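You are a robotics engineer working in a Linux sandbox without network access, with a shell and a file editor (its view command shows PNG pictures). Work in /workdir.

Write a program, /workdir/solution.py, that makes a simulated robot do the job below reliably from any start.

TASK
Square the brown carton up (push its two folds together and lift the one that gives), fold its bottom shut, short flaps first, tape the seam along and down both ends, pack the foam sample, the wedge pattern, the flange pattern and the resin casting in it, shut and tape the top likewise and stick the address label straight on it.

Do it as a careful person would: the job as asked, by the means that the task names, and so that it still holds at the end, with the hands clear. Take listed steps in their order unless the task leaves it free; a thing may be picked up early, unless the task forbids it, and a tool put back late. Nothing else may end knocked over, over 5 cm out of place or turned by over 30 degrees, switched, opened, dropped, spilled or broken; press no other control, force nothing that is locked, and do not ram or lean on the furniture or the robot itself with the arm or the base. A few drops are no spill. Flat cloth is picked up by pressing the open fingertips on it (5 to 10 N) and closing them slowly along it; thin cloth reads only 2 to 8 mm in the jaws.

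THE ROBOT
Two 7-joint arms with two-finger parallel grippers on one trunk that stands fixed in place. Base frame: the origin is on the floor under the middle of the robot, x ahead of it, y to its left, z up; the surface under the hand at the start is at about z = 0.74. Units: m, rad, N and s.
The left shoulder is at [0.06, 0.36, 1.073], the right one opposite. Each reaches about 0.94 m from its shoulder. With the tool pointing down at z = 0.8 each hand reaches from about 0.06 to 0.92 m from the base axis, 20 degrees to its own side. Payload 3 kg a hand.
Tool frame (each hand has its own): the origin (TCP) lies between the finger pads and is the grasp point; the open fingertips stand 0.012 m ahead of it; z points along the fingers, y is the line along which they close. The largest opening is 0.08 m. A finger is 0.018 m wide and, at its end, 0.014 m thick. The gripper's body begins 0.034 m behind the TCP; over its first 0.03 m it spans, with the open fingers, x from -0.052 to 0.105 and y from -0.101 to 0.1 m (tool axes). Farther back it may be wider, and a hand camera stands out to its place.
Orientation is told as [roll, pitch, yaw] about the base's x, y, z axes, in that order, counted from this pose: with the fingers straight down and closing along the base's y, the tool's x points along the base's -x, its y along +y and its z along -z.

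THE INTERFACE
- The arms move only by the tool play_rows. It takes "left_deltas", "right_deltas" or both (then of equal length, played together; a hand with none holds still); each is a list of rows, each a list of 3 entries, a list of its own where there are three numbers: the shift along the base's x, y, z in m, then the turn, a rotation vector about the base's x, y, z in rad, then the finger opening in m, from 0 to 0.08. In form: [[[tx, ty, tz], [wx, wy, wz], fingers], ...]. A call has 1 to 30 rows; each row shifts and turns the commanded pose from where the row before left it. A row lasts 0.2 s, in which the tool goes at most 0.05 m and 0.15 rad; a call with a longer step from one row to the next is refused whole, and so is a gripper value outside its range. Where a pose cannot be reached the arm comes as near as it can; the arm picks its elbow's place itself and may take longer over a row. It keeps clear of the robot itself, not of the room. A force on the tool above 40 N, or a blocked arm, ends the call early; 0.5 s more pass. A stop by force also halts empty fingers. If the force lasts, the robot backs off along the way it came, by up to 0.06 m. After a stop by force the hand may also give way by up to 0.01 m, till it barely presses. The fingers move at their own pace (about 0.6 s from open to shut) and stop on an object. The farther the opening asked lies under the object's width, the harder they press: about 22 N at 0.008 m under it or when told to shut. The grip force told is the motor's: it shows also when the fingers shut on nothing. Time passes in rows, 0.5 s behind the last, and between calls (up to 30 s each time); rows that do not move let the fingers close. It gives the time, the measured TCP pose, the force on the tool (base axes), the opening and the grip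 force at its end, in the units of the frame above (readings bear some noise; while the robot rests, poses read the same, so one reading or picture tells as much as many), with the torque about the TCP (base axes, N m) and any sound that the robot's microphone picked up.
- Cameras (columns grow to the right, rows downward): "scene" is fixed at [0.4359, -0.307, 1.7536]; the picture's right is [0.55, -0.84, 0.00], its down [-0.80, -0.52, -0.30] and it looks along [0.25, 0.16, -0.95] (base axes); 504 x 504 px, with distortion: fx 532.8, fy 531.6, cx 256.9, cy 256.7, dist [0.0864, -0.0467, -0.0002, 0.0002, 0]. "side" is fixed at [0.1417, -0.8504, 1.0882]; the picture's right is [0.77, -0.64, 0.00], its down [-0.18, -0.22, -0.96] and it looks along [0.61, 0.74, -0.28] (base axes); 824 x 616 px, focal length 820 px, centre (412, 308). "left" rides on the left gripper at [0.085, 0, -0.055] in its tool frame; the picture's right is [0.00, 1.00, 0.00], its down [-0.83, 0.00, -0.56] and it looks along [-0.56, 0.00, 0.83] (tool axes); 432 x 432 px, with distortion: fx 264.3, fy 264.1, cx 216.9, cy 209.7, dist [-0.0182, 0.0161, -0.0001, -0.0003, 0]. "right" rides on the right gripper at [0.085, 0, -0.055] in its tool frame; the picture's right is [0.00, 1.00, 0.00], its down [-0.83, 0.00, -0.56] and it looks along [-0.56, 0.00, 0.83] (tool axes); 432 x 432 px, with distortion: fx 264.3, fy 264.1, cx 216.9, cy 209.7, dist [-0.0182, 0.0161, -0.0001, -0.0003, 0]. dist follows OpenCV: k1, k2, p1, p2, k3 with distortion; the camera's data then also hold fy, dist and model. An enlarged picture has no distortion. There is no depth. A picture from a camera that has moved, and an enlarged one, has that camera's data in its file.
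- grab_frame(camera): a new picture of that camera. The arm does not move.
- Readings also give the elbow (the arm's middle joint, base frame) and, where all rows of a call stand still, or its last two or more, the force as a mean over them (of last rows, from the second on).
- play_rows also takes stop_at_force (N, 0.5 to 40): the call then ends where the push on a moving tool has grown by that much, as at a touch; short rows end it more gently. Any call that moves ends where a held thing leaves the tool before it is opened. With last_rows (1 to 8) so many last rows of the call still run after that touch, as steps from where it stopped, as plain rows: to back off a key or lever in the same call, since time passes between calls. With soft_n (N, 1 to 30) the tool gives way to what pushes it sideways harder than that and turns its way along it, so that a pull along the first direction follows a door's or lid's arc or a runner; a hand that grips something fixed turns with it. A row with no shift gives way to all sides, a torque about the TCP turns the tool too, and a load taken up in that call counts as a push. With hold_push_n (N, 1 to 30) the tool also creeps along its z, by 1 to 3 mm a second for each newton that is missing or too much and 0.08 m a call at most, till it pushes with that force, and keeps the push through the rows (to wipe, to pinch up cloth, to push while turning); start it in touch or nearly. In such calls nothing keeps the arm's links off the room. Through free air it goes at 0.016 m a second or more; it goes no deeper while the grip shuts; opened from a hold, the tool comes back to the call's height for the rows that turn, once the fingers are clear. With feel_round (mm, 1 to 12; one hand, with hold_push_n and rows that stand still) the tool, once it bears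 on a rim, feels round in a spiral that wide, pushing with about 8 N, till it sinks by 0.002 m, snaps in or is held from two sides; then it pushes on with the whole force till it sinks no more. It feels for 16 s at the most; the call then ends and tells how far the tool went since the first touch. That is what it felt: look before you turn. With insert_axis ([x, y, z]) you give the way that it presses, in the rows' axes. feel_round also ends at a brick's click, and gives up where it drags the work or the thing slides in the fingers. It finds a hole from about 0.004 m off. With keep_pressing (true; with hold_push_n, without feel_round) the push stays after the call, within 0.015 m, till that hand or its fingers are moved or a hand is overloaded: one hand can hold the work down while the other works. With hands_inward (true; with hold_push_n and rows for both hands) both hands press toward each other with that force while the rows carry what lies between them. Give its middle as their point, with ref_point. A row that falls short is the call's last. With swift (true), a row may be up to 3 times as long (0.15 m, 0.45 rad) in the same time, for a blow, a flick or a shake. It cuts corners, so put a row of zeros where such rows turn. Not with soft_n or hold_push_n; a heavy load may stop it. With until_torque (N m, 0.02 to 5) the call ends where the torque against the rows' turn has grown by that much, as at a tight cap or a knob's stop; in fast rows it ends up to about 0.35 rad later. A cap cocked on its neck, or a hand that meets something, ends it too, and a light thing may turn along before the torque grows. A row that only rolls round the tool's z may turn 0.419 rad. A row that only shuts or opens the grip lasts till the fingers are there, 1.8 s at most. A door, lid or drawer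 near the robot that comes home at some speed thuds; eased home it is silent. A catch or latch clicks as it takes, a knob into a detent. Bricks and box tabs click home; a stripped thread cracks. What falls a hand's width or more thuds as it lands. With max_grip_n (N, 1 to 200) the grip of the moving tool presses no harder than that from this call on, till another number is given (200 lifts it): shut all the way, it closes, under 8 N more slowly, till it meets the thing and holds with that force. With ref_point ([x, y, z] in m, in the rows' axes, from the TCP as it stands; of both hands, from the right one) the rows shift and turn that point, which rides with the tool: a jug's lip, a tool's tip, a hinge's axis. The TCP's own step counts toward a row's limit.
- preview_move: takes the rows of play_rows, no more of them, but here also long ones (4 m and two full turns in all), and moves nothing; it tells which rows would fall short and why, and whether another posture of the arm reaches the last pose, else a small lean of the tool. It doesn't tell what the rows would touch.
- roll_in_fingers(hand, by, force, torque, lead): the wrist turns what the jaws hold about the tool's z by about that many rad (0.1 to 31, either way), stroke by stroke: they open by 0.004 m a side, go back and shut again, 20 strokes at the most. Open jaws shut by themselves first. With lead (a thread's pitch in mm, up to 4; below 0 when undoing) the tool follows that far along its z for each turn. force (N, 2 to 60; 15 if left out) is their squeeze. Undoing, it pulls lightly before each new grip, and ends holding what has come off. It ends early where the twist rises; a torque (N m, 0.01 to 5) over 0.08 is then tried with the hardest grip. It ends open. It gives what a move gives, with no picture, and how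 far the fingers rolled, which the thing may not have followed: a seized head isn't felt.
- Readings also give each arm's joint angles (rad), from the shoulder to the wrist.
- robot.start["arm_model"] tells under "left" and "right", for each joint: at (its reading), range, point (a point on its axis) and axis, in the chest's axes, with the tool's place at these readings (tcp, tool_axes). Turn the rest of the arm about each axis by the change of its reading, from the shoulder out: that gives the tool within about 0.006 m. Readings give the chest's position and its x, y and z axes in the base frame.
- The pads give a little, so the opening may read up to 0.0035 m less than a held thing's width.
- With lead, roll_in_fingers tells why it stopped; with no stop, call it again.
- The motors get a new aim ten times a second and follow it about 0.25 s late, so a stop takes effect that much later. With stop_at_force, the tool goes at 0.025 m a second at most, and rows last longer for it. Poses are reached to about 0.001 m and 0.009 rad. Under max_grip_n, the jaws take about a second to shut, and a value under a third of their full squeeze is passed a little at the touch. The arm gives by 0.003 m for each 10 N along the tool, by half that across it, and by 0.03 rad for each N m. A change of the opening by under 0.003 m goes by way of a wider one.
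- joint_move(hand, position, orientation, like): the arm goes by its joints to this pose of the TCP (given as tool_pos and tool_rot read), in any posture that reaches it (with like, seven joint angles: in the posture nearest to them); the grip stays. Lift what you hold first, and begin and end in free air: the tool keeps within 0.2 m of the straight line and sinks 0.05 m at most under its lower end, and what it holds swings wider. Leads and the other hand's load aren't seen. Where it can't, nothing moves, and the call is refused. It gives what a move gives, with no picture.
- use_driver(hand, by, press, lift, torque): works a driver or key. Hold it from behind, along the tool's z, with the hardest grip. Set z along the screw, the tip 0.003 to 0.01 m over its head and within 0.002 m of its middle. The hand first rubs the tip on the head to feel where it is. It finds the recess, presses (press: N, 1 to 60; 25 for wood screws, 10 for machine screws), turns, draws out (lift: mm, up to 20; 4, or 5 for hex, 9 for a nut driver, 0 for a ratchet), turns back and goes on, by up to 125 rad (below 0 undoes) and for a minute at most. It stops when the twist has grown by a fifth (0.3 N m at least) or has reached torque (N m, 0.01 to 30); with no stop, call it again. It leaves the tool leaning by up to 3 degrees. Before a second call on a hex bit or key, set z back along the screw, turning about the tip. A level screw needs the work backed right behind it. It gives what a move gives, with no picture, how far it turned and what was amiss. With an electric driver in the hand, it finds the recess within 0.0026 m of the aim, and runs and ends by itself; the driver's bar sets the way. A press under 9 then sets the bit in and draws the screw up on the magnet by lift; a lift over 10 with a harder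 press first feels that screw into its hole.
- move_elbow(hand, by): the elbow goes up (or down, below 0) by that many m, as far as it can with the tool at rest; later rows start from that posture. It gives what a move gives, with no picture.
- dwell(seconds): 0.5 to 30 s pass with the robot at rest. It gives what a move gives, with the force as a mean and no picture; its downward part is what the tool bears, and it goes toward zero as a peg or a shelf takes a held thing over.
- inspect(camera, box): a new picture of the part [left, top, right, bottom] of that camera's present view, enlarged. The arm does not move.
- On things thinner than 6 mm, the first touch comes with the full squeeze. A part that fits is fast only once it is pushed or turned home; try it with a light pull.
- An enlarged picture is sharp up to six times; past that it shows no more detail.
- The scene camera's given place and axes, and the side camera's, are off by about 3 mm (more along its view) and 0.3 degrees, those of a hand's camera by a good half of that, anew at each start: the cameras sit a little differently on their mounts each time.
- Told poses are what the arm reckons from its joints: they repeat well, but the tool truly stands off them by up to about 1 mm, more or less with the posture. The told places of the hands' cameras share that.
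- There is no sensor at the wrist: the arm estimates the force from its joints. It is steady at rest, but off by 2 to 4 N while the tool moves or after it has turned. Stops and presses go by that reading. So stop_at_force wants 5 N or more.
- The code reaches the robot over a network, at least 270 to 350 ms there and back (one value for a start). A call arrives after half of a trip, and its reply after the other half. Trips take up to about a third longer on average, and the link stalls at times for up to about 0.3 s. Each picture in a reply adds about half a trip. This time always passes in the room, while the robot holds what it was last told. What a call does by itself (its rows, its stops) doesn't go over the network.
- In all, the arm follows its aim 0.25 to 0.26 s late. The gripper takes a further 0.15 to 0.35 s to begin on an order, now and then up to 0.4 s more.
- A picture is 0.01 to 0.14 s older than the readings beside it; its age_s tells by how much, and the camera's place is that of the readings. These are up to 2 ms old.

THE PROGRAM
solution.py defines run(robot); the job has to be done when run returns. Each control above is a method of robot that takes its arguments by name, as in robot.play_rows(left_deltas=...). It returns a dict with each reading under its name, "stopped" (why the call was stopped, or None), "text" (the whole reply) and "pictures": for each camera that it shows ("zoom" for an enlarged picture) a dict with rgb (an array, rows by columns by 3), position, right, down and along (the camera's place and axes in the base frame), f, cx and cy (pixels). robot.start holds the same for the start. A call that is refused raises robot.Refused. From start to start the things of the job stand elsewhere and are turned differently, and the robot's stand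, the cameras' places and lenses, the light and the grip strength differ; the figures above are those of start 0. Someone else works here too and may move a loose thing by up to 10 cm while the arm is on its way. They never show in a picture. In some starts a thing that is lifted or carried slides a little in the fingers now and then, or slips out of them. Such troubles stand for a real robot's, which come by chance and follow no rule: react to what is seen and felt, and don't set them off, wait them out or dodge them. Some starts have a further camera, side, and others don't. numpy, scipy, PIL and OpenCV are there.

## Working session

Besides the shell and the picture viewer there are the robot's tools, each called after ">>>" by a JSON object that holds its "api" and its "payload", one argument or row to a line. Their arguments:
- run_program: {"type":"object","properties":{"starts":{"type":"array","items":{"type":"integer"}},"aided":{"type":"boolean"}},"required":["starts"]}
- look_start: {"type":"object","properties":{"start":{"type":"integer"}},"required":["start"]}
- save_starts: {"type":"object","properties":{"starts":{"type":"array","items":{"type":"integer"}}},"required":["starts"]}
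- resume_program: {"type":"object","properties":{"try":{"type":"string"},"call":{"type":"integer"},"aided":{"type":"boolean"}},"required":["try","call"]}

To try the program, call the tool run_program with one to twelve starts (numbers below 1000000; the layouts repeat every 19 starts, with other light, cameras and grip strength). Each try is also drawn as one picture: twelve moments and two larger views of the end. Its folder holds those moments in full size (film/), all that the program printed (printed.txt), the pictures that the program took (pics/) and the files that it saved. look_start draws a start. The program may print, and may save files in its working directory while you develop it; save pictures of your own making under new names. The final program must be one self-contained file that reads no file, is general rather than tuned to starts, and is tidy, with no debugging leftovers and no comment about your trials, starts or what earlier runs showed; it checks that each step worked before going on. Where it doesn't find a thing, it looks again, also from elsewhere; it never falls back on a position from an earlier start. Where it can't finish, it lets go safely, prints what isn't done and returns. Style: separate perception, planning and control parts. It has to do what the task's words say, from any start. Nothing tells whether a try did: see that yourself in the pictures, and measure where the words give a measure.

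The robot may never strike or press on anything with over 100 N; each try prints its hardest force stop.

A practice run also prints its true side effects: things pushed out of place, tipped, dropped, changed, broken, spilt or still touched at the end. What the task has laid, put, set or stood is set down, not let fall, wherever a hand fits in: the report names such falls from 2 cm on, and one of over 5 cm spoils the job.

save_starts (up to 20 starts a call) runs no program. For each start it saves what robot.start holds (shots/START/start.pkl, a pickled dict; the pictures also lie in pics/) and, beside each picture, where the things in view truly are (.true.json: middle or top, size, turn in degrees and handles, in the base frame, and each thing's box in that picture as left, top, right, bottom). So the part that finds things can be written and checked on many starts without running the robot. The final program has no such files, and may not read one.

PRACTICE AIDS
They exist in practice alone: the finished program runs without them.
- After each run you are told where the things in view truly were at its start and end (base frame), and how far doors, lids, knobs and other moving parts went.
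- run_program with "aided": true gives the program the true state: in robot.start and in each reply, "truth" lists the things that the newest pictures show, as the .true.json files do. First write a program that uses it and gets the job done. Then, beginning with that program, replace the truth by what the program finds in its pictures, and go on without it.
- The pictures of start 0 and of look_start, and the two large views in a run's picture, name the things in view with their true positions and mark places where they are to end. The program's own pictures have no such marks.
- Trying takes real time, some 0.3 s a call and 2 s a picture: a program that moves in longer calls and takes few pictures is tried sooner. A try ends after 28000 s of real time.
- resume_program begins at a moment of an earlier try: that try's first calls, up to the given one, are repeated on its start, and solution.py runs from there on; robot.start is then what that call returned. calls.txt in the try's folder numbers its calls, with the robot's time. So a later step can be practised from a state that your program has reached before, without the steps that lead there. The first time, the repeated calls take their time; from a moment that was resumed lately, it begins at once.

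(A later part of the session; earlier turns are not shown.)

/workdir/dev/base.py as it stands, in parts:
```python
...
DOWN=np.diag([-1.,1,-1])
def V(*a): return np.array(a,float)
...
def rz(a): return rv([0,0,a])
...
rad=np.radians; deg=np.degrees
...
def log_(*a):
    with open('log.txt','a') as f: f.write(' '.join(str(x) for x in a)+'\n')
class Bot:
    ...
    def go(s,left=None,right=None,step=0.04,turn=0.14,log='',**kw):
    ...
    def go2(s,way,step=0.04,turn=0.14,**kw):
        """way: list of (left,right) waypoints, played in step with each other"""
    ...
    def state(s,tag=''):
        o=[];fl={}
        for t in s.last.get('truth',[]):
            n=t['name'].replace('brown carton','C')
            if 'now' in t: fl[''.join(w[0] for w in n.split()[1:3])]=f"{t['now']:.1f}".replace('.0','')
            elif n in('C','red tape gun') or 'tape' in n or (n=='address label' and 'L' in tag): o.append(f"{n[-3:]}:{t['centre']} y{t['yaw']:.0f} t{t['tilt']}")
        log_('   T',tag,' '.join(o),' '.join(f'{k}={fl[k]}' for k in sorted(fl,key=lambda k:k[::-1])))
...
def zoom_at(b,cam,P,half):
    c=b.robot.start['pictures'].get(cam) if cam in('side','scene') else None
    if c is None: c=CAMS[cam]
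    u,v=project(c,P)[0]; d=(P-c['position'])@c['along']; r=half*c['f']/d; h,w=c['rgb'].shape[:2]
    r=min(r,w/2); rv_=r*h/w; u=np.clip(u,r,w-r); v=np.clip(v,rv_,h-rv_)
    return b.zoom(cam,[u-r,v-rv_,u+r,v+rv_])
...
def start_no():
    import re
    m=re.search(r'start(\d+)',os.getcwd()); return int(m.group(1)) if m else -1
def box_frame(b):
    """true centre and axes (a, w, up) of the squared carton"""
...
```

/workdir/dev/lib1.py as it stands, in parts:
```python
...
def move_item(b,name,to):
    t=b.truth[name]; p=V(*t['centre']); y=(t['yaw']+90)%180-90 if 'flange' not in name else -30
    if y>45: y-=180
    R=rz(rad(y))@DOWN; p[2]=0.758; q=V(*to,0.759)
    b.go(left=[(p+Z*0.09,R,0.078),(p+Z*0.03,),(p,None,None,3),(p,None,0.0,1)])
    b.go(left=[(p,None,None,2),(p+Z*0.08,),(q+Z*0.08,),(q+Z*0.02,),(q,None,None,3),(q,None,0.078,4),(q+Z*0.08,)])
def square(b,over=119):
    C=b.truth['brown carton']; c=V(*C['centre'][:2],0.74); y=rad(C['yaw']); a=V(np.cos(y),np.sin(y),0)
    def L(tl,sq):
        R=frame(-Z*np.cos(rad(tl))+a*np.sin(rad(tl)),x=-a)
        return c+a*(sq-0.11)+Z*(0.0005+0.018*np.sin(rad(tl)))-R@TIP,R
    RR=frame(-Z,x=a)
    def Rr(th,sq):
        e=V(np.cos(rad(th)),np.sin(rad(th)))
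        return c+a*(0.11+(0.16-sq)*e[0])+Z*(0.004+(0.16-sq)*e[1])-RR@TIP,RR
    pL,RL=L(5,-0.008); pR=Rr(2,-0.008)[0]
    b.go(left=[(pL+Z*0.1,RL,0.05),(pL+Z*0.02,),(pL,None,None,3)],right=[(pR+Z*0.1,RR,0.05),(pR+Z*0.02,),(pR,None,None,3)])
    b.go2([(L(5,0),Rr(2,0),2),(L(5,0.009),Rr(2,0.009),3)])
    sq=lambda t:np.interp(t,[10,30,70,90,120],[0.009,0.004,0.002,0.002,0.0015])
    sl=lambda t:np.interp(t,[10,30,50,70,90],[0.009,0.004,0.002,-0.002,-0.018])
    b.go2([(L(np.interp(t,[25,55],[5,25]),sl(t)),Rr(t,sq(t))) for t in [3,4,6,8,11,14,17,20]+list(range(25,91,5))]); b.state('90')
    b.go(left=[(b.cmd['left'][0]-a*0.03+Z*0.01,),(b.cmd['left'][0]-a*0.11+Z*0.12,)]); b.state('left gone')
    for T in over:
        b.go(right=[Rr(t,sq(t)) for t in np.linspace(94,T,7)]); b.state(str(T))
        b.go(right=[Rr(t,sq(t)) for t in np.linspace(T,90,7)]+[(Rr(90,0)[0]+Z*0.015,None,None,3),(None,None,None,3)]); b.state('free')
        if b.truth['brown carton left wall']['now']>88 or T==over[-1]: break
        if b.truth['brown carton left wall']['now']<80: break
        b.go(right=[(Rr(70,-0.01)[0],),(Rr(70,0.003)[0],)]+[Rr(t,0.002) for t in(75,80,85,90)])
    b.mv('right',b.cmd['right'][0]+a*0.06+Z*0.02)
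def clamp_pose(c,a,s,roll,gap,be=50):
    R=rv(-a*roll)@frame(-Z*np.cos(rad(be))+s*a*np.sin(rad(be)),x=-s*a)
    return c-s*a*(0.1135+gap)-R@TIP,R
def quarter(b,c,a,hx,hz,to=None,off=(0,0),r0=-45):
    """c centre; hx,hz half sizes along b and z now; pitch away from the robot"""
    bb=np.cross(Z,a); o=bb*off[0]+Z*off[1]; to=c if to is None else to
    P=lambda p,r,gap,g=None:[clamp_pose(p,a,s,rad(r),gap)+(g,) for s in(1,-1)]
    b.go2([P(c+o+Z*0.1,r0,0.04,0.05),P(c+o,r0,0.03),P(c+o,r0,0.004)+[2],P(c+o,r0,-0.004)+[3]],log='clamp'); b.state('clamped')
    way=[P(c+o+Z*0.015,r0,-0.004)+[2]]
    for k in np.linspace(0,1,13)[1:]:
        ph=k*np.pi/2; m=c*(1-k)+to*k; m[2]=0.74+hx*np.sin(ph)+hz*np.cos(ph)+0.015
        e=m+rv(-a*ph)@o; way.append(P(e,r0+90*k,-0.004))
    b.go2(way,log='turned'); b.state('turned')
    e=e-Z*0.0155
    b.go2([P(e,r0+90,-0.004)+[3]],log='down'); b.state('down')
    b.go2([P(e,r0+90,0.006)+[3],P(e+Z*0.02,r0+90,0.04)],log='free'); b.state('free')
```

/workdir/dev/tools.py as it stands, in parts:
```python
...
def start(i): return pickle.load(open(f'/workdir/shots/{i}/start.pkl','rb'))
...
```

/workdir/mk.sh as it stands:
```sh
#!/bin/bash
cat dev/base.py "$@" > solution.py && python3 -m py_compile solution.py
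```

>>> {"api": "run_program", "payload": {
  "starts": [3,22,0],
  "aided": true
}}

```text
start 3: the program ran to its end; ended at 48 s after 17 calls; force stops 0; side effects: none; picture: runs/010_start3/film.png
truly, at the start (base frame, m): brown carton middle [0.65, -0.22, 0.742], turned -90.0 degrees; foam sample middle [0.761, -0.072, 0.755], turned -11.0 degrees; brown carton inside top [0.608, -0.22, 0.823], turned -90.0 degrees; wedge pattern middle [0.612, 0.115, 0.753], turned -134.0 degrees; flange pattern middle [0.59, -0.012, 0.755], turned 66.0 degrees; resin casting middle [0.489, 0.086, 0.757], turned 122.0 degrees; address label middle [0.805, 0.04, 0.815], turned -90.0 degrees; brown carton back bottom flap middle [0.561, -0.38, 0.751], turned to 0.0 degrees (shut 90.0, open 0.0); brown carton right bottom flap middle [0.565, -0.41, 0.745], turned to -0.0 degrees (shut 90.0, open 0.0); brown carton back wall middle [0.65, -0.38, 0.751], turned to 178.0 degrees (shut 90.0, open 0.0); brown carton right wall middle [0.65, -0.41, 0.745], turned to 2.0 degrees (shut 90.0, open 0.0); brown carton front bottom flap middle [0.561, -0.22, 0.742], turned to 0.0 degrees (shut 90.0, open 0.0); brown carton left bottom flap middle [0.565, -0.19, 0.748], turned to 0.0 degrees (shut 90.0, open 0.0); brown carton back top flap middle [0.739, -0.38, 0.751], turned to 0.0 degrees (shut 90.0, open 0.0); brown carton right top flap middle [0.735, -0.41, 0.745], turned to -0.0 degrees (shut 90.0, open 0.0); brown carton left wall middle [0.65, -0.19, 0.748], turned to 2.0 degrees (shut 90.0, open 0.0)
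truly, at the end (base frame, m): brown carton middle [0.666, -0.144, 0.742], turned -93.0 degrees; foam sample middle [0.769, -0.018, 0.755], turned -5.0 degrees; brown carton inside top [0.624, -0.142, 0.824], turned -93.0 degrees; wedge pattern middle [0.612, 0.115, 0.753], turned -134.0 degrees; flange pattern middle [0.561, 0.24, 0.755], turned 66.0 degrees; resin casting middle [0.489, 0.086, 0.757], turned 122.0 degrees; address label middle [0.814, 0.061, 0.815], turned -96.0 degrees; brown carton back wall middle [0.656, -0.298, 0.788], turned to 164.7 degrees (shut 90.0, open 0.0); brown carton back bottom flap middle [0.568, -0.293, 0.788], turned to 0.0 degrees (shut 90.0, open 0.0); brown carton right bottom flap middle [0.57, -0.326, 0.763], turned to 0.5 degrees (shut 90.0, open 0.0); brown carton right wall middle [0.654, -0.332, 0.763], turned to 15.3 degrees (shut 90.0, open 0.0); brown carton left bottom flap middle [0.583, -0.106, 0.766], turned to 0.4 degrees (shut 90.0, open 0.0); brown carton left wall middle [0.668, -0.111, 0.767], turned to 15.3 degrees (shut 90.0, open 0.0); brown carton back top flap middle [0.745, -0.303, 0.788], turned to 0.0 degrees (shut 90.0, open 0.0); brown carton right top flap middle [0.739, -0.337, 0.763], turned to -0.0 degrees (shut 90.0, open 0.0); brown carton front bottom flap middle [0.577, -0.139, 0.742], turned to 0.2 degrees (shut 90.0, open 0.0)
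truly, parts that move: brown carton back bottom flap turns from 90 (shut) to 0 (open) degrees: 0 at the start, 0 to 0 on the way, 0 at the end; brown carton right bottom flap turns from 90 (shut) to 0 (open) degrees: -0 at the start, -0 to 0.5 on the way, 0.5 at the end; brown carton back wall turns from 90 (shut) to 0 (open) degrees: 178 at the start, 64.1 to 178 on the way, 164.7 at the end; brown carton right wall turns from 90 (shut) to 0 (open) degrees: 2 at the start, 2 to 115.9 on the way, 15.3 at the end; brown carton front bottom flap turns from 90 (shut) to 0 (open) degrees: 0 at the start, 0 to 0.2 on the way, 0.2 at the end; brown carton left bottom flap turns from 90 (shut) to 0 (open) degrees: 0 at the start, 0 to 0.4 on the way, 0.4 at the end; brown carton back top flap turns from 90 (shut) to 0 (open) degrees: 0 at the start, 0 to 0 on the way, 0 at the end; brown carton right top flap turns from 90 (shut) to 0 (open) degrees: -0 at the start, -0 to -0 on the way, -0 at the end

start 22: the program ran to its end; ended at 50 s after 17 calls; force stops 0; side effects: none; picture: runs/010_start22/film.png
truly, at the start (base frame, m): brown carton middle [0.65, -0.22, 0.742], turned -90.0 degrees; foam sample middle [0.761, -0.072, 0.755], turned -11.0 degrees; brown carton inside top [0.608, -0.22, 0.823], turned -90.0 degrees; wedge pattern middle [0.612, 0.115, 0.753], turned -134.0 degrees; flange pattern middle [0.59, -0.012, 0.755], turned 66.0 degrees; resin casting middle [0.489, 0.086, 0.757], turned 122.0 degrees; address label middle [0.805, 0.04, 0.815], turned -90.0 degrees; brown carton back bottom flap middle [0.561, -0.38, 0.751], turned to 0.0 degrees (shut 90.0, open 0.0); brown carton front bottom flap middle [0.561, -0.22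, 0.742], turned to 0.0 degrees (shut 90.0, open 0.0); brown carton left bottom flap middle [0.565, -0.19, 0.748], turned to 0.0 degrees (shut 90.0, open 0.0); brown carton right bottom flap middle [0.565, -0.41, 0.745], turned to -0.0 degrees (shut 90.0, open 0.0); brown carton back wall middle [0.65, -0.38, 0.751], turned to 178.0 degrees (shut 90.0, open 0.0); brown carton left wall middle [0.65, -0.19, 0.748], turned to 2.0 degrees (shut 90.0, open 0.0); brown carton right wall middle [0.65, -0.41, 0.745], turned to 2.0 degrees (shut 90.0, open 0.0); brown carton back top flap middle [0.739, -0.38, 0.751], turned to 0.0 degrees (shut 90.0, open 0.0); brown carton left top flap middle [0.735, -0.19, 0.748], turned to 0.0 degrees (shut 90.0, open 0.0)
truly, at the end (base frame, m): brown carton middle [0.666, -0.158, 0.742], turned -96.0 degrees; foam sample middle [0.768, -0.037, 0.755], turned -6.0 degrees; brown carton inside top [0.624, -0.153, 0.823], turned -96.0 degrees; wedge pattern middle [0.612, 0.115, 0.753], turned -134.0 degrees; flange pattern middle [0.56, 0.24, 0.755], turned 66.0 degrees; resin casting middle [0.489, 0.086, 0.757], turned 122.0 degrees; address label middle [0.807, 0.043, 0.815], turned -91.0 degrees; brown carton back wall middle [0.649, -0.309, 0.796], turned to 161.7 degrees (shut 90.0, open 0.0); brown carton back bottom flap middle [0.561, -0.299, 0.797], turned to -1.2 degrees (shut 90.0, open 0.0); brown carton right wall middle [0.645, -0.343, 0.767], turned to 18.3 degrees (shut 90.0, open 0.0); brown carton right bottom flap middle [0.561, -0.334, 0.767], turned to -0.0 degrees (shut 90.0, open 0.0); brown carton left bottom flap middle [0.585, -0.114, 0.77], turned to 0.5 degrees (shut 90.0, open 0.0); brown carton back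 top flap middle [0.738, -0.318, 0.796], turned to 0.0 degrees (shut 90.0, open 0.0); brown carton right top flap middle [0.73, -0.352, 0.767], turned to -0.0 degrees (shut 90.0, open 0.0); brown carton left wall middle [0.67, -0.123, 0.771], turned to 18.3 degrees (shut 90.0, open 0.0); brown carton front bottom flap middle [0.577, -0.148, 0.742], turned to 0.2 degrees (shut 90.0, open 0.0)
truly, parts that move: brown carton back bottom flap turns from 90 (shut) to 0 (open) degrees: 0 at the start, -1.2 to 0 on the way, -1.2 at the end; brown carton front bottom flap turns from 90 (shut) to 0 (open) degrees: 0 at the start, 0 to 0.2 on the way, 0.2 at the end; brown carton left bottom flap turns from 90 (shut) to 0 (open) degrees: 0 at the start, 0 to 0.5 on the way, 0.5 at the end; brown carton right bottom flap turns from 90 (shut) to 0 (open) degrees: -0 at the start, -0 to -0 on the way, -0 at the end; brown carton back wall turns from 90 (shut) to 0 (open) degrees: 178 at the start, 69.2 to 178 on the way, 161.7 at the end; brown carton left wall turns from 90 (shut) to 0 (open) degrees: 2 at the start, 2 to 110.8 on the way, 18.3 at the end; brown carton right wall turns from 90 (shut) to 0 (open) degrees: 2 at the start, 2 to 110.8 on the way, 18.3 at the end; brown carton back top flap turns from 90 (shut) to 0 (open) degrees: 0 at the start, 0 to 0 on the way, 0 at the end

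start 0: the program ran to its end; ended at 32 s after 18 calls; force stops 0; side effects: none; picture: runs/010_start0/film.png
truly, at the start (base frame, m): brown carton middle [0.703, -0.266, 0.742], turned -73.0 degrees; foam sample middle [0.538, 0.03, 0.755], turned -135.0 degrees; brown carton inside top [0.663, -0.278, 0.823], turned -73.0 degrees; wedge pattern middle [0.657, 0.064, 0.753], turned 43.0 degrees; flange pattern middle [0.534, 0.188, 0.755], turned -4.0 degrees; resin casting middle [0.614, -0.091, 0.757], turned -116.0 degrees; address label middle [0.777, -0.039, 0.815], turned -73.0 degrees; brown carton left bottom flap middle [0.613, -0.262, 0.748], turned to 0.0 degrees (shut 90.0, open 0.0); brown carton front bottom flap middle [0.618, -0.292, 0.742], turned to 0.0 degrees (shut 90.0, open 0.0); brown carton back bottom flap middle [0.665, -0.445, 0.751], turned to 0.0 degrees (shut 90.0, open 0.0); brown carton right bottom flap middle [0.677, -0.472, 0.745], turned to -0.0 degrees (shut 90.0, open 0.0); brown carton left wall middle [0.694, -0.237, 0.748], turned to 2.0 degrees (shut 90.0, open 0.0); brown carton back wall middle [0.75, -0.419, 0.751], turned to 178.0 degrees (shut 90.0, open 0.0); label feeder middle [0.802, -0.031, 0.777], turned -73.0 degrees; brown carton right wall middle [0.759, -0.448, 0.745], turned to 2.0 degrees (shut 90.0, open 0.0)
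truly, at the end (base frame, m): brown carton middle [0.691, -0.283, 0.742], turned -72.0 degrees; foam sample middle [0.538, 0.03, 0.755], turned -135.0 degrees; brown carton inside top [0.651, -0.296, 0.823], turned -72.0 degrees; wedge pattern middle [0.657, 0.064, 0.753], turned 43.0 degrees; flange pattern middle [0.534, 0.188, 0.755], turned -4.0 degrees; resin casting middle [0.614, -0.091, 0.757], turned -116.0 degrees; address label middle [0.777, -0.039, 0.815], turned -73.0 degrees; brown carton back wall middle [0.74, -0.435, 0.751], turned to 178.0 degrees (shut 90.0, open 0.0); brown carton right wall middle [0.75, -0.464, 0.745], turned to 2.0 degrees (shut 90.0, open 0.0); brown carton back top flap middle [0.825, -0.407, 0.751], turned to 0.0 degrees (shut 90.0, open 0.0); brown carton right top flap middle [0.83, -0.437, 0.745], turned to -0.0 degrees (shut 90.0, open 0.0); brown carton back bottom flap middle [0.656, -0.462, 0.751], turned to 0.0 degrees (shut 90.0, open 0.0); brown carton right bottom flap middle [0.669, -0.49, 0.745], turned to -0.0 degrees (shut 90.0, open 0.0); brown carton front top flap middle [0.776, -0.255, 0.742], turned to 0.0 degrees (shut 90.0, open 0.0); red tape gun middle [0.743, -0.609, 0.769], turned -11.0 degrees; brown carton front bottom flap middle [0.607, -0.31, 0.742], turned to 0.0 degrees (shut 90.0, open 0.0)
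truly, parts that move: brown carton left bottom flap turns from 90 (shut) to 0 (open) degrees: 0 at the start, 0 to 0 on the way, 0 at the end; brown carton front bottom flap turns from 90 (shut) to 0 (open) degrees: 0 at the start, 0 to 0 on the way, 0 at the end; brown carton back bottom flap turns from 90 (shut) to 0 (open) degrees: 0 at the start, 0 to 0 on the way, 0 at the end; brown carton right bottom flap turns from 90 (shut) to 0 (open) degrees: -0 at the start, -0 to -0 on the way, -0 at the end; brown carton left wall turns from 90 (shut) to 0 (open) degrees: 2 at the start, 2 to 2 on the way, 2 at the end; brown carton back wall turns from 90 (shut) to 0 (open) degrees: 178 at the start, 178 to 178 on the way, 178 at the end; brown carton right wall turns from 90 (shut) to 0 (open) degrees: 2 at the start, 2 to 2 on the way, 2 at the end; brown carton back top flap turns from 90 (shut) to 0 (open) degrees: 0 at the start, 0 to 0 on the way, 0 at the end
```

```bash
cd /workdir && cat runs/010_start0/log.txt | cut -c1-110;  cat runs/010_start3/log.txt | cut -c1-170 | grep -v "^{"; cat runs/010_start22/log.txt | cut -c1-150 | head -24
```

```text
/workdir/runs/010_start0
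[4]  r p732,-362,766 e-0.0,-0.4,0.0 a4 F2,-1,-1 M0.0,0.3,0.0 w79.9  
[6]  r p732,-362,765 e-0.3,-0.4,2.5 a3 F0,-1,4 M0.1,0.3,0.0 w79.9  
   T press C:[0.703, -0.266, 0.742] y-73 t0 bb=0 fb=0 rb=-0 bt=0 ft=0 rt=-0 bw=178 lw=2 rw=2
[7]  r p733,-351,765 e0.6,-1.2,2.5 a3 F2,-4,3 M0.2,0.1,0.0 w79.9  
   T drag C:[0.704, -0.262, 0.742] y-73 t0 bb=0 fb=0 rb=-0 bt=0 ft=0 rt=-0 bw=178 lw=2 rw=2
[8]  r p733,-338,765 e0.8,-0.7,2.3 a3 F1,-4,4 M0.3,0.2,0.0 w79.5  
   T drag C:[0.704, -0.25, 0.742] y-73 t0 bb=0 fb=0 rb=-0 bt=0 ft=0 rt=-0 bw=178 lw=2 rw=2
[10]  r p733,-360,765 e0.7,1.3,2.4 a5 F1,3,4 M-0.0,0.1,-0.0 w79.9  
   T drag C:[0.704, -0.272, 0.742] y-73 t0 bb=0 fb=0 rb=-0 bt=0 ft=0 rt=-0 bw=178 lw=2 rw=2
[11]  r p732,-362,783 e-0.3,0.0,0.4 a4 F2,-1,0 M0.2,0.3,-0.0 w79.9  
[13]  r p733,-368,766 e0.1,-0.3,-0.1 a4 F2,-1,-0 M0.1,0.2,0.0 w79.9  
[15]  r p734,-368,765 e0.5,-0.4,2.4 a3 F-0,-1,3 M0.2,0.2,0.1 w79.9  
   T press C:[0.704, -0.272, 0.742] y-73 t0 bb=0 fb=0 rb=-0 bt=0 ft=0 rt=-0 bw=178 lw=2 rw=2
[16]  r p734,-368,765 e0.7,-0.1,2.4 a5 F2,1,3 M0.1,0.3,0.1 w79.9  
   T turn C:[0.683, -0.283, 0.742] y-61 t0 bb=0 fb=0 rb=-0 bt=0 ft=0 rt=-0 bw=178 lw=2 rw=2
[18]  r p733,-368,782 e-0.2,-0.7,-0.1 a5 F1,-1,-0 M0.2,0.2,0.1 w79.9  
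[20]  r p730,-370,767 e-0.1,-0.0,0.5 a6 F2,-1,-1 M0.1,0.1,-0.0 w79.9  
[22]  r p731,-370,765 e0.3,-0.0,4.4 a5 F-1,-1,8 M0.2,0.2,-0.0 w79.9  
   T press C:[0.683, -0.283, 0.742] y-61 t0 bb=0 fb=0 rb=-0 bt=0 ft=0 rt=-0 bw=178 lw=2 rw=2
[23]  r p732,-371,765 e1.0,-0.9,4.5 a10 F2,-2,6 M0.1,0.2,-0.1 w79.9  
   T turn C:[0.71, -0.274, 0.742] y-76 t0 bb=0 fb=0 rb=-0 bt=0 ft=0 rt=-0 bw=178 lw=2 rw=2
[25]  r p731,-370,781 e0.1,0.1,0.2 a4 F1,-0,0 M0.0,0.1,-0.0 w79.9  
[27]  r p749,-430,767 e0.1,-0.6,0.6 a3 F2,-1,-0 M0.1,0.3,0.1 w79.9  
[29]  r p749,-430,765 e0.2,-0.5,2.3 a3 F1,-1,3 M0.1,0.4,0.1 w79.9  
   T press C:[0.71, -0.274, 0.742] y-76 t0 gun:[0.743, -0.609, 0.769] y-11 t0 bb=0 fb=0 rb=-0 bt=0 ft=0 rt=-0 
[30]  r p749,-429,765 e0.2,0.0,2.3 a3 F3,0,3 M0.2,0.2,-0.1 w79.9  
   T turn C:[0.691, -0.283, 0.742] y-72 t0 gun:[0.743, -0.609, 0.769] y-11 t0 bb=0 fb=0 rb=-0 bt=0 ft=0 rt=-0 
[32]  r p748,-430,782 e-0.5,-0.7,-0.4 a3 F2,-0,-0 M0.1,0.3,0.1 w79.9  
wall 36.650065898895264
/workdir/runs/010_start3
[3]  l p750,-59,858 e-11.2,12.7,99.7 a8 F-0,1,-0 M-0.1,-0.1,-0.0 w80.0  
   > left hand out of reach, approached as far as the arm can: row 11 (row 11: the arm is stretched; short by 0.02 m and 0.017 rad)
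[5]  l p750,-59,848 e49.7,-279.4,8.6 a2 F-0,0,-1 M-0.1,-0.1,0.0 w0.0  
   > left hand out of reach, approached as far as the arm can: row 1 (row 1: the arm is stretched; short by 0.023 m and 0.0 rad)
[10]  l p590,-12,757 e0.0,0.5,-0.6 a4 F-0,1,3 M-0.1,-0.1,-0.2 w52.7  
[15]  l p560,241,838 e-0.1,1.0,-1.1 a6 F-0,1,1 M-0.2,-0.2,-0.1 w77.7  
[20]  l p650,-92,753 e0.3,0.2,-0.1 a3 F-3,1,8 M0.0,-0.4,-0.5 w49.8  
[20]  r p650,-506,762 e-0.5,0.5,0.6 a6 F1,1,1 M-0.1,-0.0,0.2 w50.0  
[22]  l p652,-101,753 e2.4,8.0,-0.4 a10 F-1,18,9 M0.3,-0.2,-0.7 w50.0  
[22]  r p648,-499,762 e-1.5,-9.2,1.1 a13 F2,-17,1 M-0.3,0.1,0.3 w50.0  
[27]  l p651,-75,755 e1.0,3.6,0.0 a14 F-3,4,7 M-0.1,-0.4,-0.4 w49.8  
[27]  r p650,-340,916 e-0.3,-1.3,1.8 a4 F0,-4,4 M-0.1,-0.1,-0.0 w50.0  
   T 90 C:[0.651, -0.211, 0.742] y-90 t0 bb=0 lb=0 rb=-0 bt=0 lt=0 rt=-0 bw=93.9 lw=86.1 rw=86.1
[29]  l p650,32,874 e0.0,0.6,-0.7 a5 F-2,0,4 M0.3,-0.3,-0.4 w49.8  
   T left gone C:[0.65, -0.21, 0.742] y-90 t0 bb=0 lb=0 rb=-0 bt=0 lt=0.1 rt=-0 bw=93.5 lw=86.5 rw=86.5
[31]  r p650,-259,901 e-0.4,3.6,6.3 a3 F-1,5,13 M0.1,-0.0,0.0 w50.0  
   T 119 C:[0.651, -0.21, 0.742] y-90 t0 bb=0 lb=0 rb=-0 bt=0 lt=1.4 rt=-0 bw=64.1 lw=115.9 rw=115.9
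[34]  r p649,-339,931 e-1.0,0.2,0.0 a2 F1,3,1 M-0.2,-0.0,0.1 w50.0  
   T free C:[0.65, -0.206, 0.742] y-90 t0 bb=0 lb=0 rb=-0 bt=0 lt=1.4 rt=-0 bw=129.8 lw=50.2 rw=50.2
[36]  r p649,-399,951 e-0.7,0.1,0.3 a2 F2,3,0 M-0.3,0.0,0.1 w50.0  
[ 0.65   -0.2572  0.8052] [ 0. -1.  0.] [0. 0. 1.] [ 1. -0. -0.]
[40] clamp l p649,-132,815 e-0.0,1.2,-0.9 a4 F-1,1,7 M0.5,0.2,-0.3 w49.8 q0.0,1.3,0.8,1.7,-0.3,-0.5,-1.6 
[40] clamp r p649,-381,816 e-0.8,0.3,0.7 a5 F3,-0,0 M0.0,0.2,0.2 w50.0 q-0.7,0.7,0.4,2.1,1.4,0.8,-3.5 
   T clamped C:[0.666, -0.144, 0.742] y-94 t0 bb=0 fb=0.2 lb=0.4 rb=0.5 lt=1.1 rt=-0 bw=171.5 lw=8.5 rw=8.5
[44] turned l p610,-55,884 e-0.1,0.3,-0.7 a5 F-3,0,3 M0.3,-0.4,-0.2 w49.8 q-0.3,1.2,1.0,1.6,0.2,1.0,-1.0 
[44] turned r p609,-305,885 e-1.3,-0.8,0.1 a3 F-1,0,4 M-0.5,-0.3,0.0 w50.0 q-0.4,0.7,0.2,1.7,0.6,1.6,-1.6 
   T turned C:[0.666, -0.144, 0.742] y-93 t0 bb=0 fb=0.2 lb=0.4 rb=0.5 bt=0 rt=-0 bw=164.7 lw=15.3 rw=15.3
[46] down l p610,-55,868 e-0.5,0.3,-0.9 a5 F-3,1,2 M0.2,-0.3,-0.1 w49.8 q-0.3,1.2,1.0,1.6,0.2,1.0,-1.0 
[46] down r p610,-305,870 e-1.0,-0.9,0.4 a1 F-1,1,4 M-0.4,-0.4,0.0 w50.0 q-0.4,0.7,0.2,1.7,0.6,1.6,-1.6 
   T down C:[0.666, -0.144, 0.742] y-93 t0 bb=0 fb=0.2 lb=0.4 rb=0.5 bt=0 rt=-0 bw=164.7 lw=15.3 rw=15.3
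[47] free l p610,-12,888 e-0.9,-0.7,-1.0 a5 F-3,-0,1 M0.3,-0.3,-0.3 w49.8 q-0.4,1.1,1.0,1.7,0.2,1.0,-1.0 
[47] free r p609,-349,889 e-1.6,-0.8,0.1 a3 F-0,1,3 M-0.4,-0.2,0.2 w50.0 q-0.4,0.7,0.2,1.6,0.6,1.6,-1.6 
   T free C:[0.666, -0.144, 0.742] y-93 t0 bb=0 fb=0.2 lb=0.4 rb=0.5 bt=0 rt=-0 bw=164.7 lw=15.3 rw=15.3
(array([ 0.6614, -0.221 ,  0.7649]), array([-0.0599, -0.9982,  0.    ]), array([0., 0., 1.]), array([ 0.9982, -0.0599, -0.    ]))
wall 60.159533739089966
/workdir/runs/010_start22
[3]  l p750,-60,857 e-11.5,11.8,99.4 a15 F-0,-1,-1 M0.1,0.2,0.0 w80.0  
   > left hand out of reach, approached as far as the arm can: row 10 (row 10: the arm is stretched; short by 0.019 m and 0.017 rad)
[5]  l p750,-60,846 e49.7,-279.8,7.4 a7 F-1,-1,-0 M0.1,0.0,-0.1 w0.0  
   > left hand out of reach, approached as far as the arm can: row 1 (row 1: the arm is stretched; short by 0.023 m and 0.0 rad)
[10]  l p590,-12,758 e-0.5,-0.1,0.5 a5 F-1,0,-0 M0.1,-0.1,0.1 w52.4  
[15]  l p559,240,839 e-0.9,0.5,-0.4 a2 F-0,1,1 M0.0,-0.2,-0.1 w78.5  
[20]  l p650,-92,753 e-0.5,0.1,0.2 a3 F2,-2,2 M0.3,-0.1,0.2 w50.3  
[20]  r p650,-506,762 e-0.1,0.5,-0.1 a6 F-0,-1,1 M0.2,-0.1,-0.2 w50.0  
[22]  l p652,-101,753 e1.9,8.3,-0.6 a14 F2,19,3 M0.4,0.3,-0.2 w50.5  
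[22]  r p649,-499,762 e-0.9,-9.1,0.6 a11 F1,-18,-1 M0.0,0.1,-0.1 w50.0  
[27]  l p650,-77,756 e0.4,2.2,1.0 a12 F4,2,1 M0.1,0.3,-0.1 w50.3  
[27]  r p650,-340,916 e0.0,-1.0,1.6 a5 F-0,-4,4 M0.2,0.1,-0.2 w50.2  
   T 90 C:[0.651, -0.214, 0.742] y-90 t0 bb=0 lb=0 rb=-0 bt=0 lt=0.1 rt=-0 bw=92.5 lw=87.5 rw=87.5
[29]  l p649,32,875 e-0.7,0.3,-0.3 a4 F3,-2,1 M0.5,0.2,-0.0 w50.3  
   T left gone C:[0.651, -0.212, 0.742] y-90 t0 bb=0 lb=0 rb=-0 bt=0 lt=0.1 rt=-0 bw=92.4 lw=87.6 rw=87.6
[31]  r p650,-275,906 e0.3,2.3,4.5 a6 F-1,1,8 M0.3,0.0,-0.3 w50.0  
   T 113 C:[0.651, -0.212, 0.742] y-90 t0 bb=0 lb=0 rb=-0 bt=0 lt=0.7 rt=-0 bw=69.2 lw=110.8 rw=110.8
[34]  r p650,-338,930 e-0.4,0.8,-0.8 a5 F0,0,0 M0.3,0.1,-0.1 w50.0  
   T free C:[0.65, -0.201, 0.742] y-90 t0 bb=0 lb=0 rb=-0 bt=0 rt=-0 bw=134.4 lw=45.6 rw=45.6
[36]  r p650,-398,950 e0.4,0.7,-0.5 a3 F1,-0,0 M0.1,0.1,-0.1 w50.0  
[ 0.65   -0.257   0.8009] [ 0. -1.  0.] [0. 0. 1.] [ 1. -0. -0.]
[41] clamp l p649,-133,813 e-0.6,-0.2,1.2 a13 F4,1,3 M0.3,0.6,-0.2 w50.3 q0.0,1.3,0.8,1.7,-0.3,-0.5,-1.6 
[41] clamp r p645,-392,811 e-4.6,-10.6,-0.7 a47 F-9,-19,4 M-0.7,0.3,1.3 w50.0 q-0.5,0.6,0.3,2.1,1.4,0.9,-3.5 
```

View /workdir/runs/010_start3/film.png

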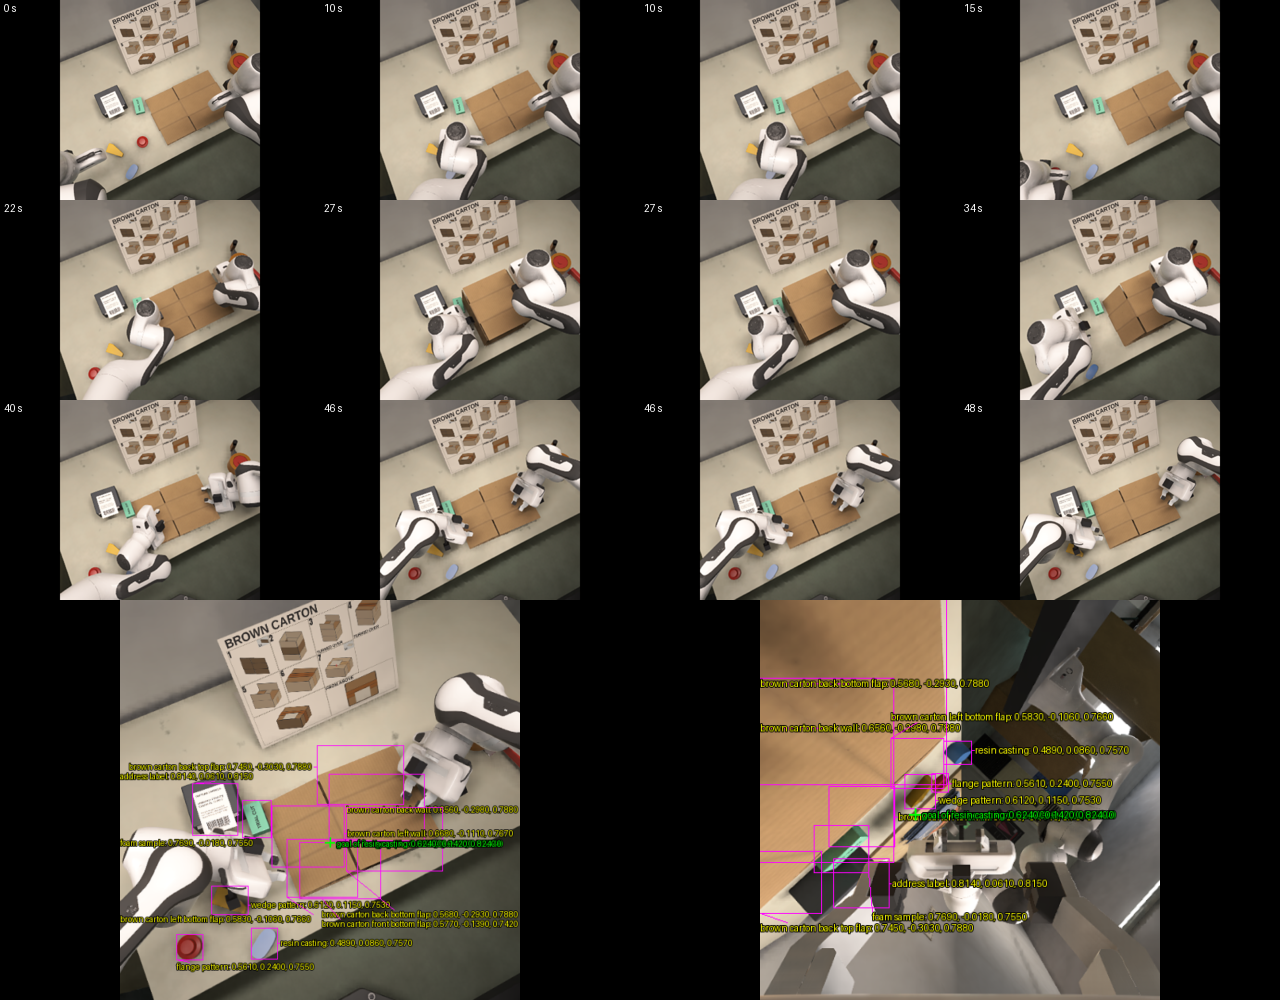

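```bash
cd /workdir
python3 - <<'E'
s=open('/workdir/dev/lib1.py').read()
i=s.index("    for T in over:"); j=s.index("def clamp_pose")
s=s[:i]+'''    sq=lambda t:np.interp(t,[60,90,110,135],[0.002,0.002,0.0005,-0.001])
    b.go(right=[Rr(t,sq(t)) for t in np.linspace(94,over,9)]); b.state(str(over))
    if wait: b.robot.dwell(seconds=wait)
    b.go(right=[Rr(t,sq(t)) for t in np.linspace(over,70,13)]+[(Rr(70,0)[0]+Z*0.008+a*0.012,None,None,3),(Rr(70,0)[0]+Z*0.03+a*0.06,None,None,3)]); b.state('free')
def drag(b,to,yaw):
    for k in range(4):
        C=b.truth['brown carton']; y=rad(C['yaw']); a=V(np.cos(y),np.sin(y),0); p=V(*C['centre'][:2],0.7525+0.012)+a*0.08
        dy=(yaw-y+np.pi)%(2*np.pi)-np.pi; q=V(*to,p[2])+V(np.cos(yaw),np.sin(yaw),0)*0.08
        if abs(dy)<0.04 and np.linalg.norm(q-p)<0.01: break
        dy=np.clip(dy,-1.2,1.2); y0=(y+dy/2+np.pi/2)%np.pi-np.pi/2-dy/2
        if y0+dy/2>0.5: y0-=np.pi
        R=rz(y0)@DOWN
        b.go(right=[(p+Z*0.06,R,0.068),(p+Z*0.004,None,None,3),(p-Z*0.002,None,None,3),(q-Z*0.002,rz(dy)@R,None,int(max(abs(dy)/0.08,np.linalg.norm(q-p)/0.012))+1),(None,None,None,1),(q+Z*0.04,)]); b.state('dragged')
'''+s[j:]
s=s.replace("def square(b,over=119):","def square(b,over=133,wait=0):")
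s=s.replace("b.go2([P(c+o+Z*0.1,r0,0.04,0.05),P(c+o,r0,0.03),P(c+o,r0,0.004)+[2],P(c+o,r0,-0.004)+[3]],log='clamp')","b.go2([P(c+o+Z*0.1,r0,0.06,0.05),P(c+o,r0,0.05),P(c+o,r0,0.025)+[2],P(c+o,r0,-0.004)+[7]],log='clamp')")
open('/workdir/dev/lib1.py','w').write(s)
E
cat > dev/e4.py <<'E'
def main(b,over,wait):
    move_item(b,'flange pattern',(0.56,0.24)); drag(b,(0.60,-0.24),rad(-90))
    square(b,over,wait); c,a,w,up=box_frame(b); log_(c,a,w,up); c[2]=0.8235
    if 'side' in b.robot.start['pictures']: zoom_at(b,'side',c,0.3)
    b.showq=True
    quarter(b,c,a,0.129,0.0835,to=V(0.58,-0.20,0),off=(0,0.01)); log_(box_frame(b))
    if 'side' in b.robot.start['pictures']: zoom_at(b,'side',box_frame(b)[0],0.3)
def run(robot):
    t0=time.time(); b=Bot(robot); n=start_no()
    if n in(11,12): drag(b,(0.62,-0.22),rad(-90))
    else: main(b,133,0 if n==3 else 12)
    log_('wall',time.time()-t0)
E
./mk.sh dev/lib1.py dev/e4.py
```

```text
(no output)
```

>>> {"api": "run_program", "payload": {
  "starts": [3,22,12],
  "aided": true
}}

```text
start 3: the program ran to its end; ended at 33 s after 15 calls; force stops 0; side effects: none; picture: runs/011_start3/film.png
truly, at the start (base frame, m): brown carton middle [0.65, -0.22, 0.742], turned -90.0 degrees; foam sample middle [0.761, -0.072, 0.755], turned -11.0 degrees; brown carton inside top [0.608, -0.22, 0.823], turned -90.0 degrees; wedge pattern middle [0.612, 0.115, 0.753], turned -134.0 degrees; flange pattern middle [0.59, -0.012, 0.755], turned 66.0 degrees; resin casting middle [0.489, 0.086, 0.757], turned 122.0 degrees; address label middle [0.805, 0.04, 0.815], turned -90.0 degrees; brown carton back bottom flap middle [0.561, -0.38, 0.751], turned to 0.0 degrees (shut 90.0, open 0.0); brown carton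 right bottom flap middle [0.565, -0.41, 0.745], turned to -0.0 degrees (shut 90.0, open 0.0); brown carton back wall middle [0.65, -0.38, 0.751], turned to 178.0 degrees (shut 90.0, open 0.0); brown carton right wall middle [0.65, -0.41, 0.745], turned to 2.0 degrees (shut 90.0, open 0.0); brown carton front bottom flap middle [0.561, -0.22, 0.742], turned to 0.0 degrees (shut 90.0, open 0.0); brown carton left bottom flap middle [0.565, -0.19, 0.748], turned to 0.0 degrees (shut 90.0, open 0.0); brown carton back top flap middle [0.739, -0.38, 0.751], turned to 0.0 degrees (shut 90.0, open 0.0); brown carton right top flap middle [0.735, -0.41, 0.745], turned to -0.0 degrees (shut 90.0, open 0.0); brown carton left wall middle [0.65, -0.19, 0.748], turned to 2.0 degrees (shut 90.0, open 0.0)
truly, at the end (base frame, m): brown carton middle [0.603, -0.239, 0.742], turned -89.0 degrees; foam sample middle [0.761, -0.072, 0.755], turned -11.0 degrees; brown carton inside top [0.561, -0.239, 0.823], turned -89.0 degrees; wedge pattern middle [0.612, 0.115, 0.753], turned -134.0 degrees; flange pattern middle [0.56, 0.241, 0.755], turned 66.0 degrees; resin casting middle [0.489, 0.086, 0.757], turned 122.0 degrees; address label middle [0.805, 0.04, 0.815], turned -90.0 degrees; brown carton back wall middle [0.605, -0.398, 0.751], turned to 178.0 degrees (shut 90.0, open 0.0); brown carton right wall middle [0.605, -0.429, 0.745], turned to 2.0 degrees (shut 90.0, open 0.0); brown carton back bottom flap middle [0.516, -0.399, 0.751], turned to 0.0 degrees (shut 90.0, open 0.0); brown carton right bottom flap middle [0.52, -0.429, 0.745], turned to 0.0 degrees (shut 90.0, open 0.0); brown carton back top flap middle [0.693, -0.398, 0.751], turned to 0.0 degrees (shut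 90.0, open 0.0); brown carton right top flap middle [0.69, -0.428, 0.745], turned to -0.0 degrees (shut 90.0, open 0.0); brown carton front bottom flap middle [0.514, -0.239, 0.742], turned to 0.1 degrees (shut 90.0, open 0.0); brown carton front top flap middle [0.692, -0.238, 0.742], turned to 0.0 degrees (shut 90.0, open 0.0); brown carton left wall middle [0.603, -0.208, 0.748], turned to 2.0 degrees (shut 90.0, open 0.0)
truly, parts that move: brown carton back bottom flap turns from 90 (shut) to 0 (open) degrees: 0 at the start, 0 to 0 on the way, 0 at the end; brown carton right bottom flap turns from 90 (shut) to 0 (open) degrees: -0 at the start, -0 to -0 on the way, 0 at the end; brown carton back wall turns from 90 (shut) to 0 (open) degrees: 178 at the start, 178 to 178 on the way, 178 at the end; brown carton right wall turns from 90 (shut) to 0 (open) degrees: 2 at the start, 2 to 2 on the way, 2 at the end; brown carton front bottom flap turns from 90 (shut) to 0 (open) degrees: 0 at the start, 0 to 0.1 on the way, 0.1 at the end; brown carton left bottom flap turns from 90 (shut) to 0 (open) degrees: 0 at the start, 0 to 0 on the way, 0 at the end; brown carton back top flap turns from 90 (shut) to 0 (open) degrees: 0 at the start, 0 to 0 on the way, 0 at the end; brown carton right top flap turns from 90 (shut) to 0 (open) degrees: -0 at the start, -0 to -0 on the way, -0 at the end

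start 22: the program ran to its end; ended at 64 s after 16 calls; force stops 1, the hardest at 40 N; side effects: none; picture: runs/011_start22/film.png
truly, at the start (base frame, m): brown carton middle [0.65, -0.22, 0.742], turned -90.0 degrees; foam sample middle [0.761, -0.072, 0.755], turned -11.0 degrees; brown carton inside top [0.608, -0.22, 0.823], turned -90.0 degrees; wedge pattern middle [0.612, 0.115, 0.753], turned -134.0 degrees; flange pattern middle [0.59, -0.012, 0.755], turned 66.0 degrees; resin casting middle [0.489, 0.086, 0.757], turned 122.0 degrees; address label middle [0.805, 0.04, 0.815], turned -90.0 degrees; brown carton back bottom flap middle [0.561, -0.38, 0.751], turned to 0.0 degrees (shut 90.0, open 0.0); brown carton front bottom flap middle [0.561, -0.22, 0.742], turned to 0.0 degrees (shut 90.0, open 0.0); brown carton left bottom flap middle [0.565, -0.19, 0.748], turned to 0.0 degrees (shut 90.0, open 0.0); brown carton right bottom flap middle [0.565, -0.41, 0.745], turned to -0.0 degrees (shut 90.0, open 0.0); brown carton back wall middle [0.65, -0.38, 0.751], turned to 178.0 degrees (shut 90.0, open 0.0); brown carton left wall middle [0.65, -0.19, 0.748], turned to 2.0 degrees (shut 90.0, open 0.0); brown carton right wall middle [0.65, -0.41, 0.745], turned to 2.0 degrees (shut 90.0, open 0.0); brown carton back top flap middle [0.739, -0.38, 0.751], turned to 0.0 degrees (shut 90.0, open 0.0); brown carton left top flap middle [0.735, -0.19, 0.748], turned to 0.0 degrees (shut 90.0, open 0.0)
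truly, at the end (base frame, m): brown carton middle [0.601, -0.12, 0.742], turned -90.0 degrees; foam sample middle [0.762, -0.038, 0.755], turned -72.0 degrees; brown carton inside top [0.559, -0.12, 0.823], turned -90.0 degrees; wedge pattern middle [0.612, 0.115, 0.753], turned -134.0 degrees; flange pattern middle [0.554, 0.225, 0.755], turned 54.0 degrees; resin casting middle [0.489, 0.086, 0.757], turned 122.0 degrees; address label middle [0.805, 0.04, 0.815], turned -90.0 degrees; brown carton left wall middle [0.602, -0.086, 0.769], turned to 17.2 degrees (shut 90.0, open 0.0); brown carton back wall middle [0.601, -0.273, 0.793], turned to 162.8 degrees (shut 90.0, open 0.0); brown carton right wall middle [0.601, -0.307, 0.766], turned to 17.2 degrees (shut 90.0, open 0.0); brown carton left bottom flap middle [0.517, -0.086, 0.769], turned to 0.0 degrees (shut 90.0, open 0.0); brown carton right bottom flap middle [0.516, -0.307, 0.766], turned to 0.0 degrees (shut 90.0, open 0.0); brown carton back bottom flap middle [0.512, -0.272, 0.793], turned to 0.1 degrees (shut 90.0, open 0.0); brown carton left top flap middle [0.686, -0.086, 0.769], turned to 0.7 degrees (shut 90.0, open 0.0); brown carton right top flap middle [0.686, -0.307, 0.765], turned to -0.0 degrees (shut 90.0, open 0.0); brown carton back top flap middle [0.69, -0.273, 0.793], turned to -0.0 degrees (shut 90.0, open 0.0)
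truly, parts that move: brown carton back bottom flap turns from 90 (shut) to 0 (open) degrees: 0 at the start, 0 to 0.1 on the way, 0.1 at the end; brown carton front bottom flap turns from 90 (shut) to 0 (open) degrees: 0 at the start, 0 to 0.2 on the way, 0.2 at the end; brown carton left bottom flap turns from 90 (shut) to 0 (open) degrees: 0 at the start, 0 to 0 on the way, 0 at the end; brown carton right bottom flap turns from 90 (shut) to 0 (open) degrees: -0 at the start, -0 to -0 on the way, 0 at the end; brown carton back wall turns from 90 (shut) to 0 (open) degrees: 178 at the start, 91.7 to 178 on the way, 162.8 at the end; brown carton left wall turns from 90 (shut) to 0 (open) degrees: 2 at the start, 2 to 88.3 on the way, 17.2 at the end; brown carton right wall turns from 90 (shut) to 0 (open) degrees: 2 at the start, 2 to 88.3 on the way, 17.2 at the end; brown carton back top flap turns from 90 (shut) to 0 (open) degrees: 0 at the start, 0 to 0 on the way, -0 at the end

start 12: the program ran to its end; ended at 33 s after 8 calls; force stops 0; side effects: none; picture: runs/011_start12/film.png
truly, at the start (base frame, m): brown carton middle [0.565, -0.318, 0.742], turned 26.0 degrees; foam sample middle [0.658, -0.001, 0.755], turned 74.0 degrees; brown carton inside top [0.583, -0.356, 0.823], turned 26.0 degrees; wedge pattern middle [0.485, 0.174, 0.753], turned 133.0 degrees; flange pattern middle [0.587, 0.132, 0.755], turned 5.0 degrees; resin casting middle [0.459, 0.036, 0.757], turned -157.0 degrees; address label middle [0.777, 0.043, 0.815], turned -62.0 degrees; brown carton left wall middle [0.538, -0.331, 0.748], turned to 2.0 degrees (shut 90.0, open 0.0); brown carton left top flap middle [0.5, -0.255, 0.748], turned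 to 0.0 degrees (shut 90.0, open 0.0); brown carton left bottom flap middle [0.575, -0.407, 0.748], turned to 0.0 degrees (shut 90.0, open 0.0); brown carton front top flap middle [0.525, -0.238, 0.742], turned to 0.0 degrees (shut 90.0, open 0.0); label feeder middle [0.8, 0.055, 0.777], turned -62.0 degrees; brown carton front bottom flap middle [0.604, -0.397, 0.742], turned to 0.0 degrees (shut 90.0, open 0.0); brown carton back top flap middle [0.669, -0.167, 0.751], turned to 0.0 degrees (shut 90.0, open 0.0); brown carton right top flap middle [0.698, -0.158, 0.745], turned to -0.0 degrees (shut 90.0, open 0.0); brown carton back wall middle [0.708, -0.247, 0.751], turned to 178.0 degrees (shut 90.0, open 0.0)
truly, at the end (base frame, m): brown carton middle [0.538, -0.255, 0.742], turned -18.0 degrees; foam sample middle [0.658, -0.001, 0.755], turned 74.0 degrees; brown carton inside top [0.525, -0.295, 0.823], turned -18.0 degrees; wedge pattern middle [0.485, 0.174, 0.753], turned 133.0 degrees; flange pattern middle [0.587, 0.132, 0.755], turned 5.0 degrees; resin casting middle [0.459, 0.036, 0.757], turned -157.0 degrees; address label middle [0.777, 0.043, 0.815], turned -62.0 degrees; brown carton back wall middle [0.69, -0.305, 0.751], turned to 178.0 degrees (shut 90.0, open 0.0); brown carton back bottom flap middle [0.663, -0.389, 0.751], turned to 0.0 degrees (shut 90.0, open 0.0); brown carton front bottom flap middle [0.511, -0.339, 0.742], turned to 0.1 degrees (shut 90.0, open 0.0); brown carton right bottom flap middle [0.692, -0.395, 0.745], turned to -0.0 degrees (shut 90.0, open 0.0); brown carton left wall middle [0.51, -0.245, 0.748], turned to 2.0 degrees (shut 90.0, open 0.0); brown carton back top flap middle [0.718, -0.22, 0.751],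 turned to 0.0 degrees (shut 90.0, open 0.0); brown carton left bottom flap middle [0.483, -0.326, 0.748], turned to 0.0 degrees (shut 90.0, open 0.0); brown carton front top flap middle [0.566, -0.171, 0.742], turned to 0.1 degrees (shut 90.0, open 0.0); brown carton right top flap middle [0.745, -0.234, 0.745], turned to -0.0 degrees (shut 90.0, open 0.0)
truly, parts that move: brown carton left wall turns from 90 (shut) to 0 (open) degrees: 2 at the start, 2 to 2 on the way, 2 at the end; brown carton left top flap turns from 90 (shut) to 0 (open) degrees: 0 at the start, 0 to 0 on the way, 0 at the end; brown carton left bottom flap turns from 90 (shut) to 0 (open) degrees: 0 at the start, 0 to 0 on the way, 0 at the end; brown carton front top flap turns from 90 (shut) to 0 (open) degrees: 0 at the start, 0 to 0.1 on the way, 0.1 at the end; brown carton front bottom flap turns from 90 (shut) to 0 (open) degrees: 0 at the start, 0 to 0.1 on the way, 0.1 at the end; brown carton back top flap turns from 90 (shut) to 0 (open) degrees: 0 at the start, 0 to 0 on the way, 0 at the end; brown carton right top flap turns from 90 (shut) to 0 (open) degrees: -0 at the start, -0 to -0 on the way, -0 at the end; brown carton back wall turns from 90 (shut) to 0 (open) degrees: 178 at the start, 178 to 178 on the way, 178 at the end
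```

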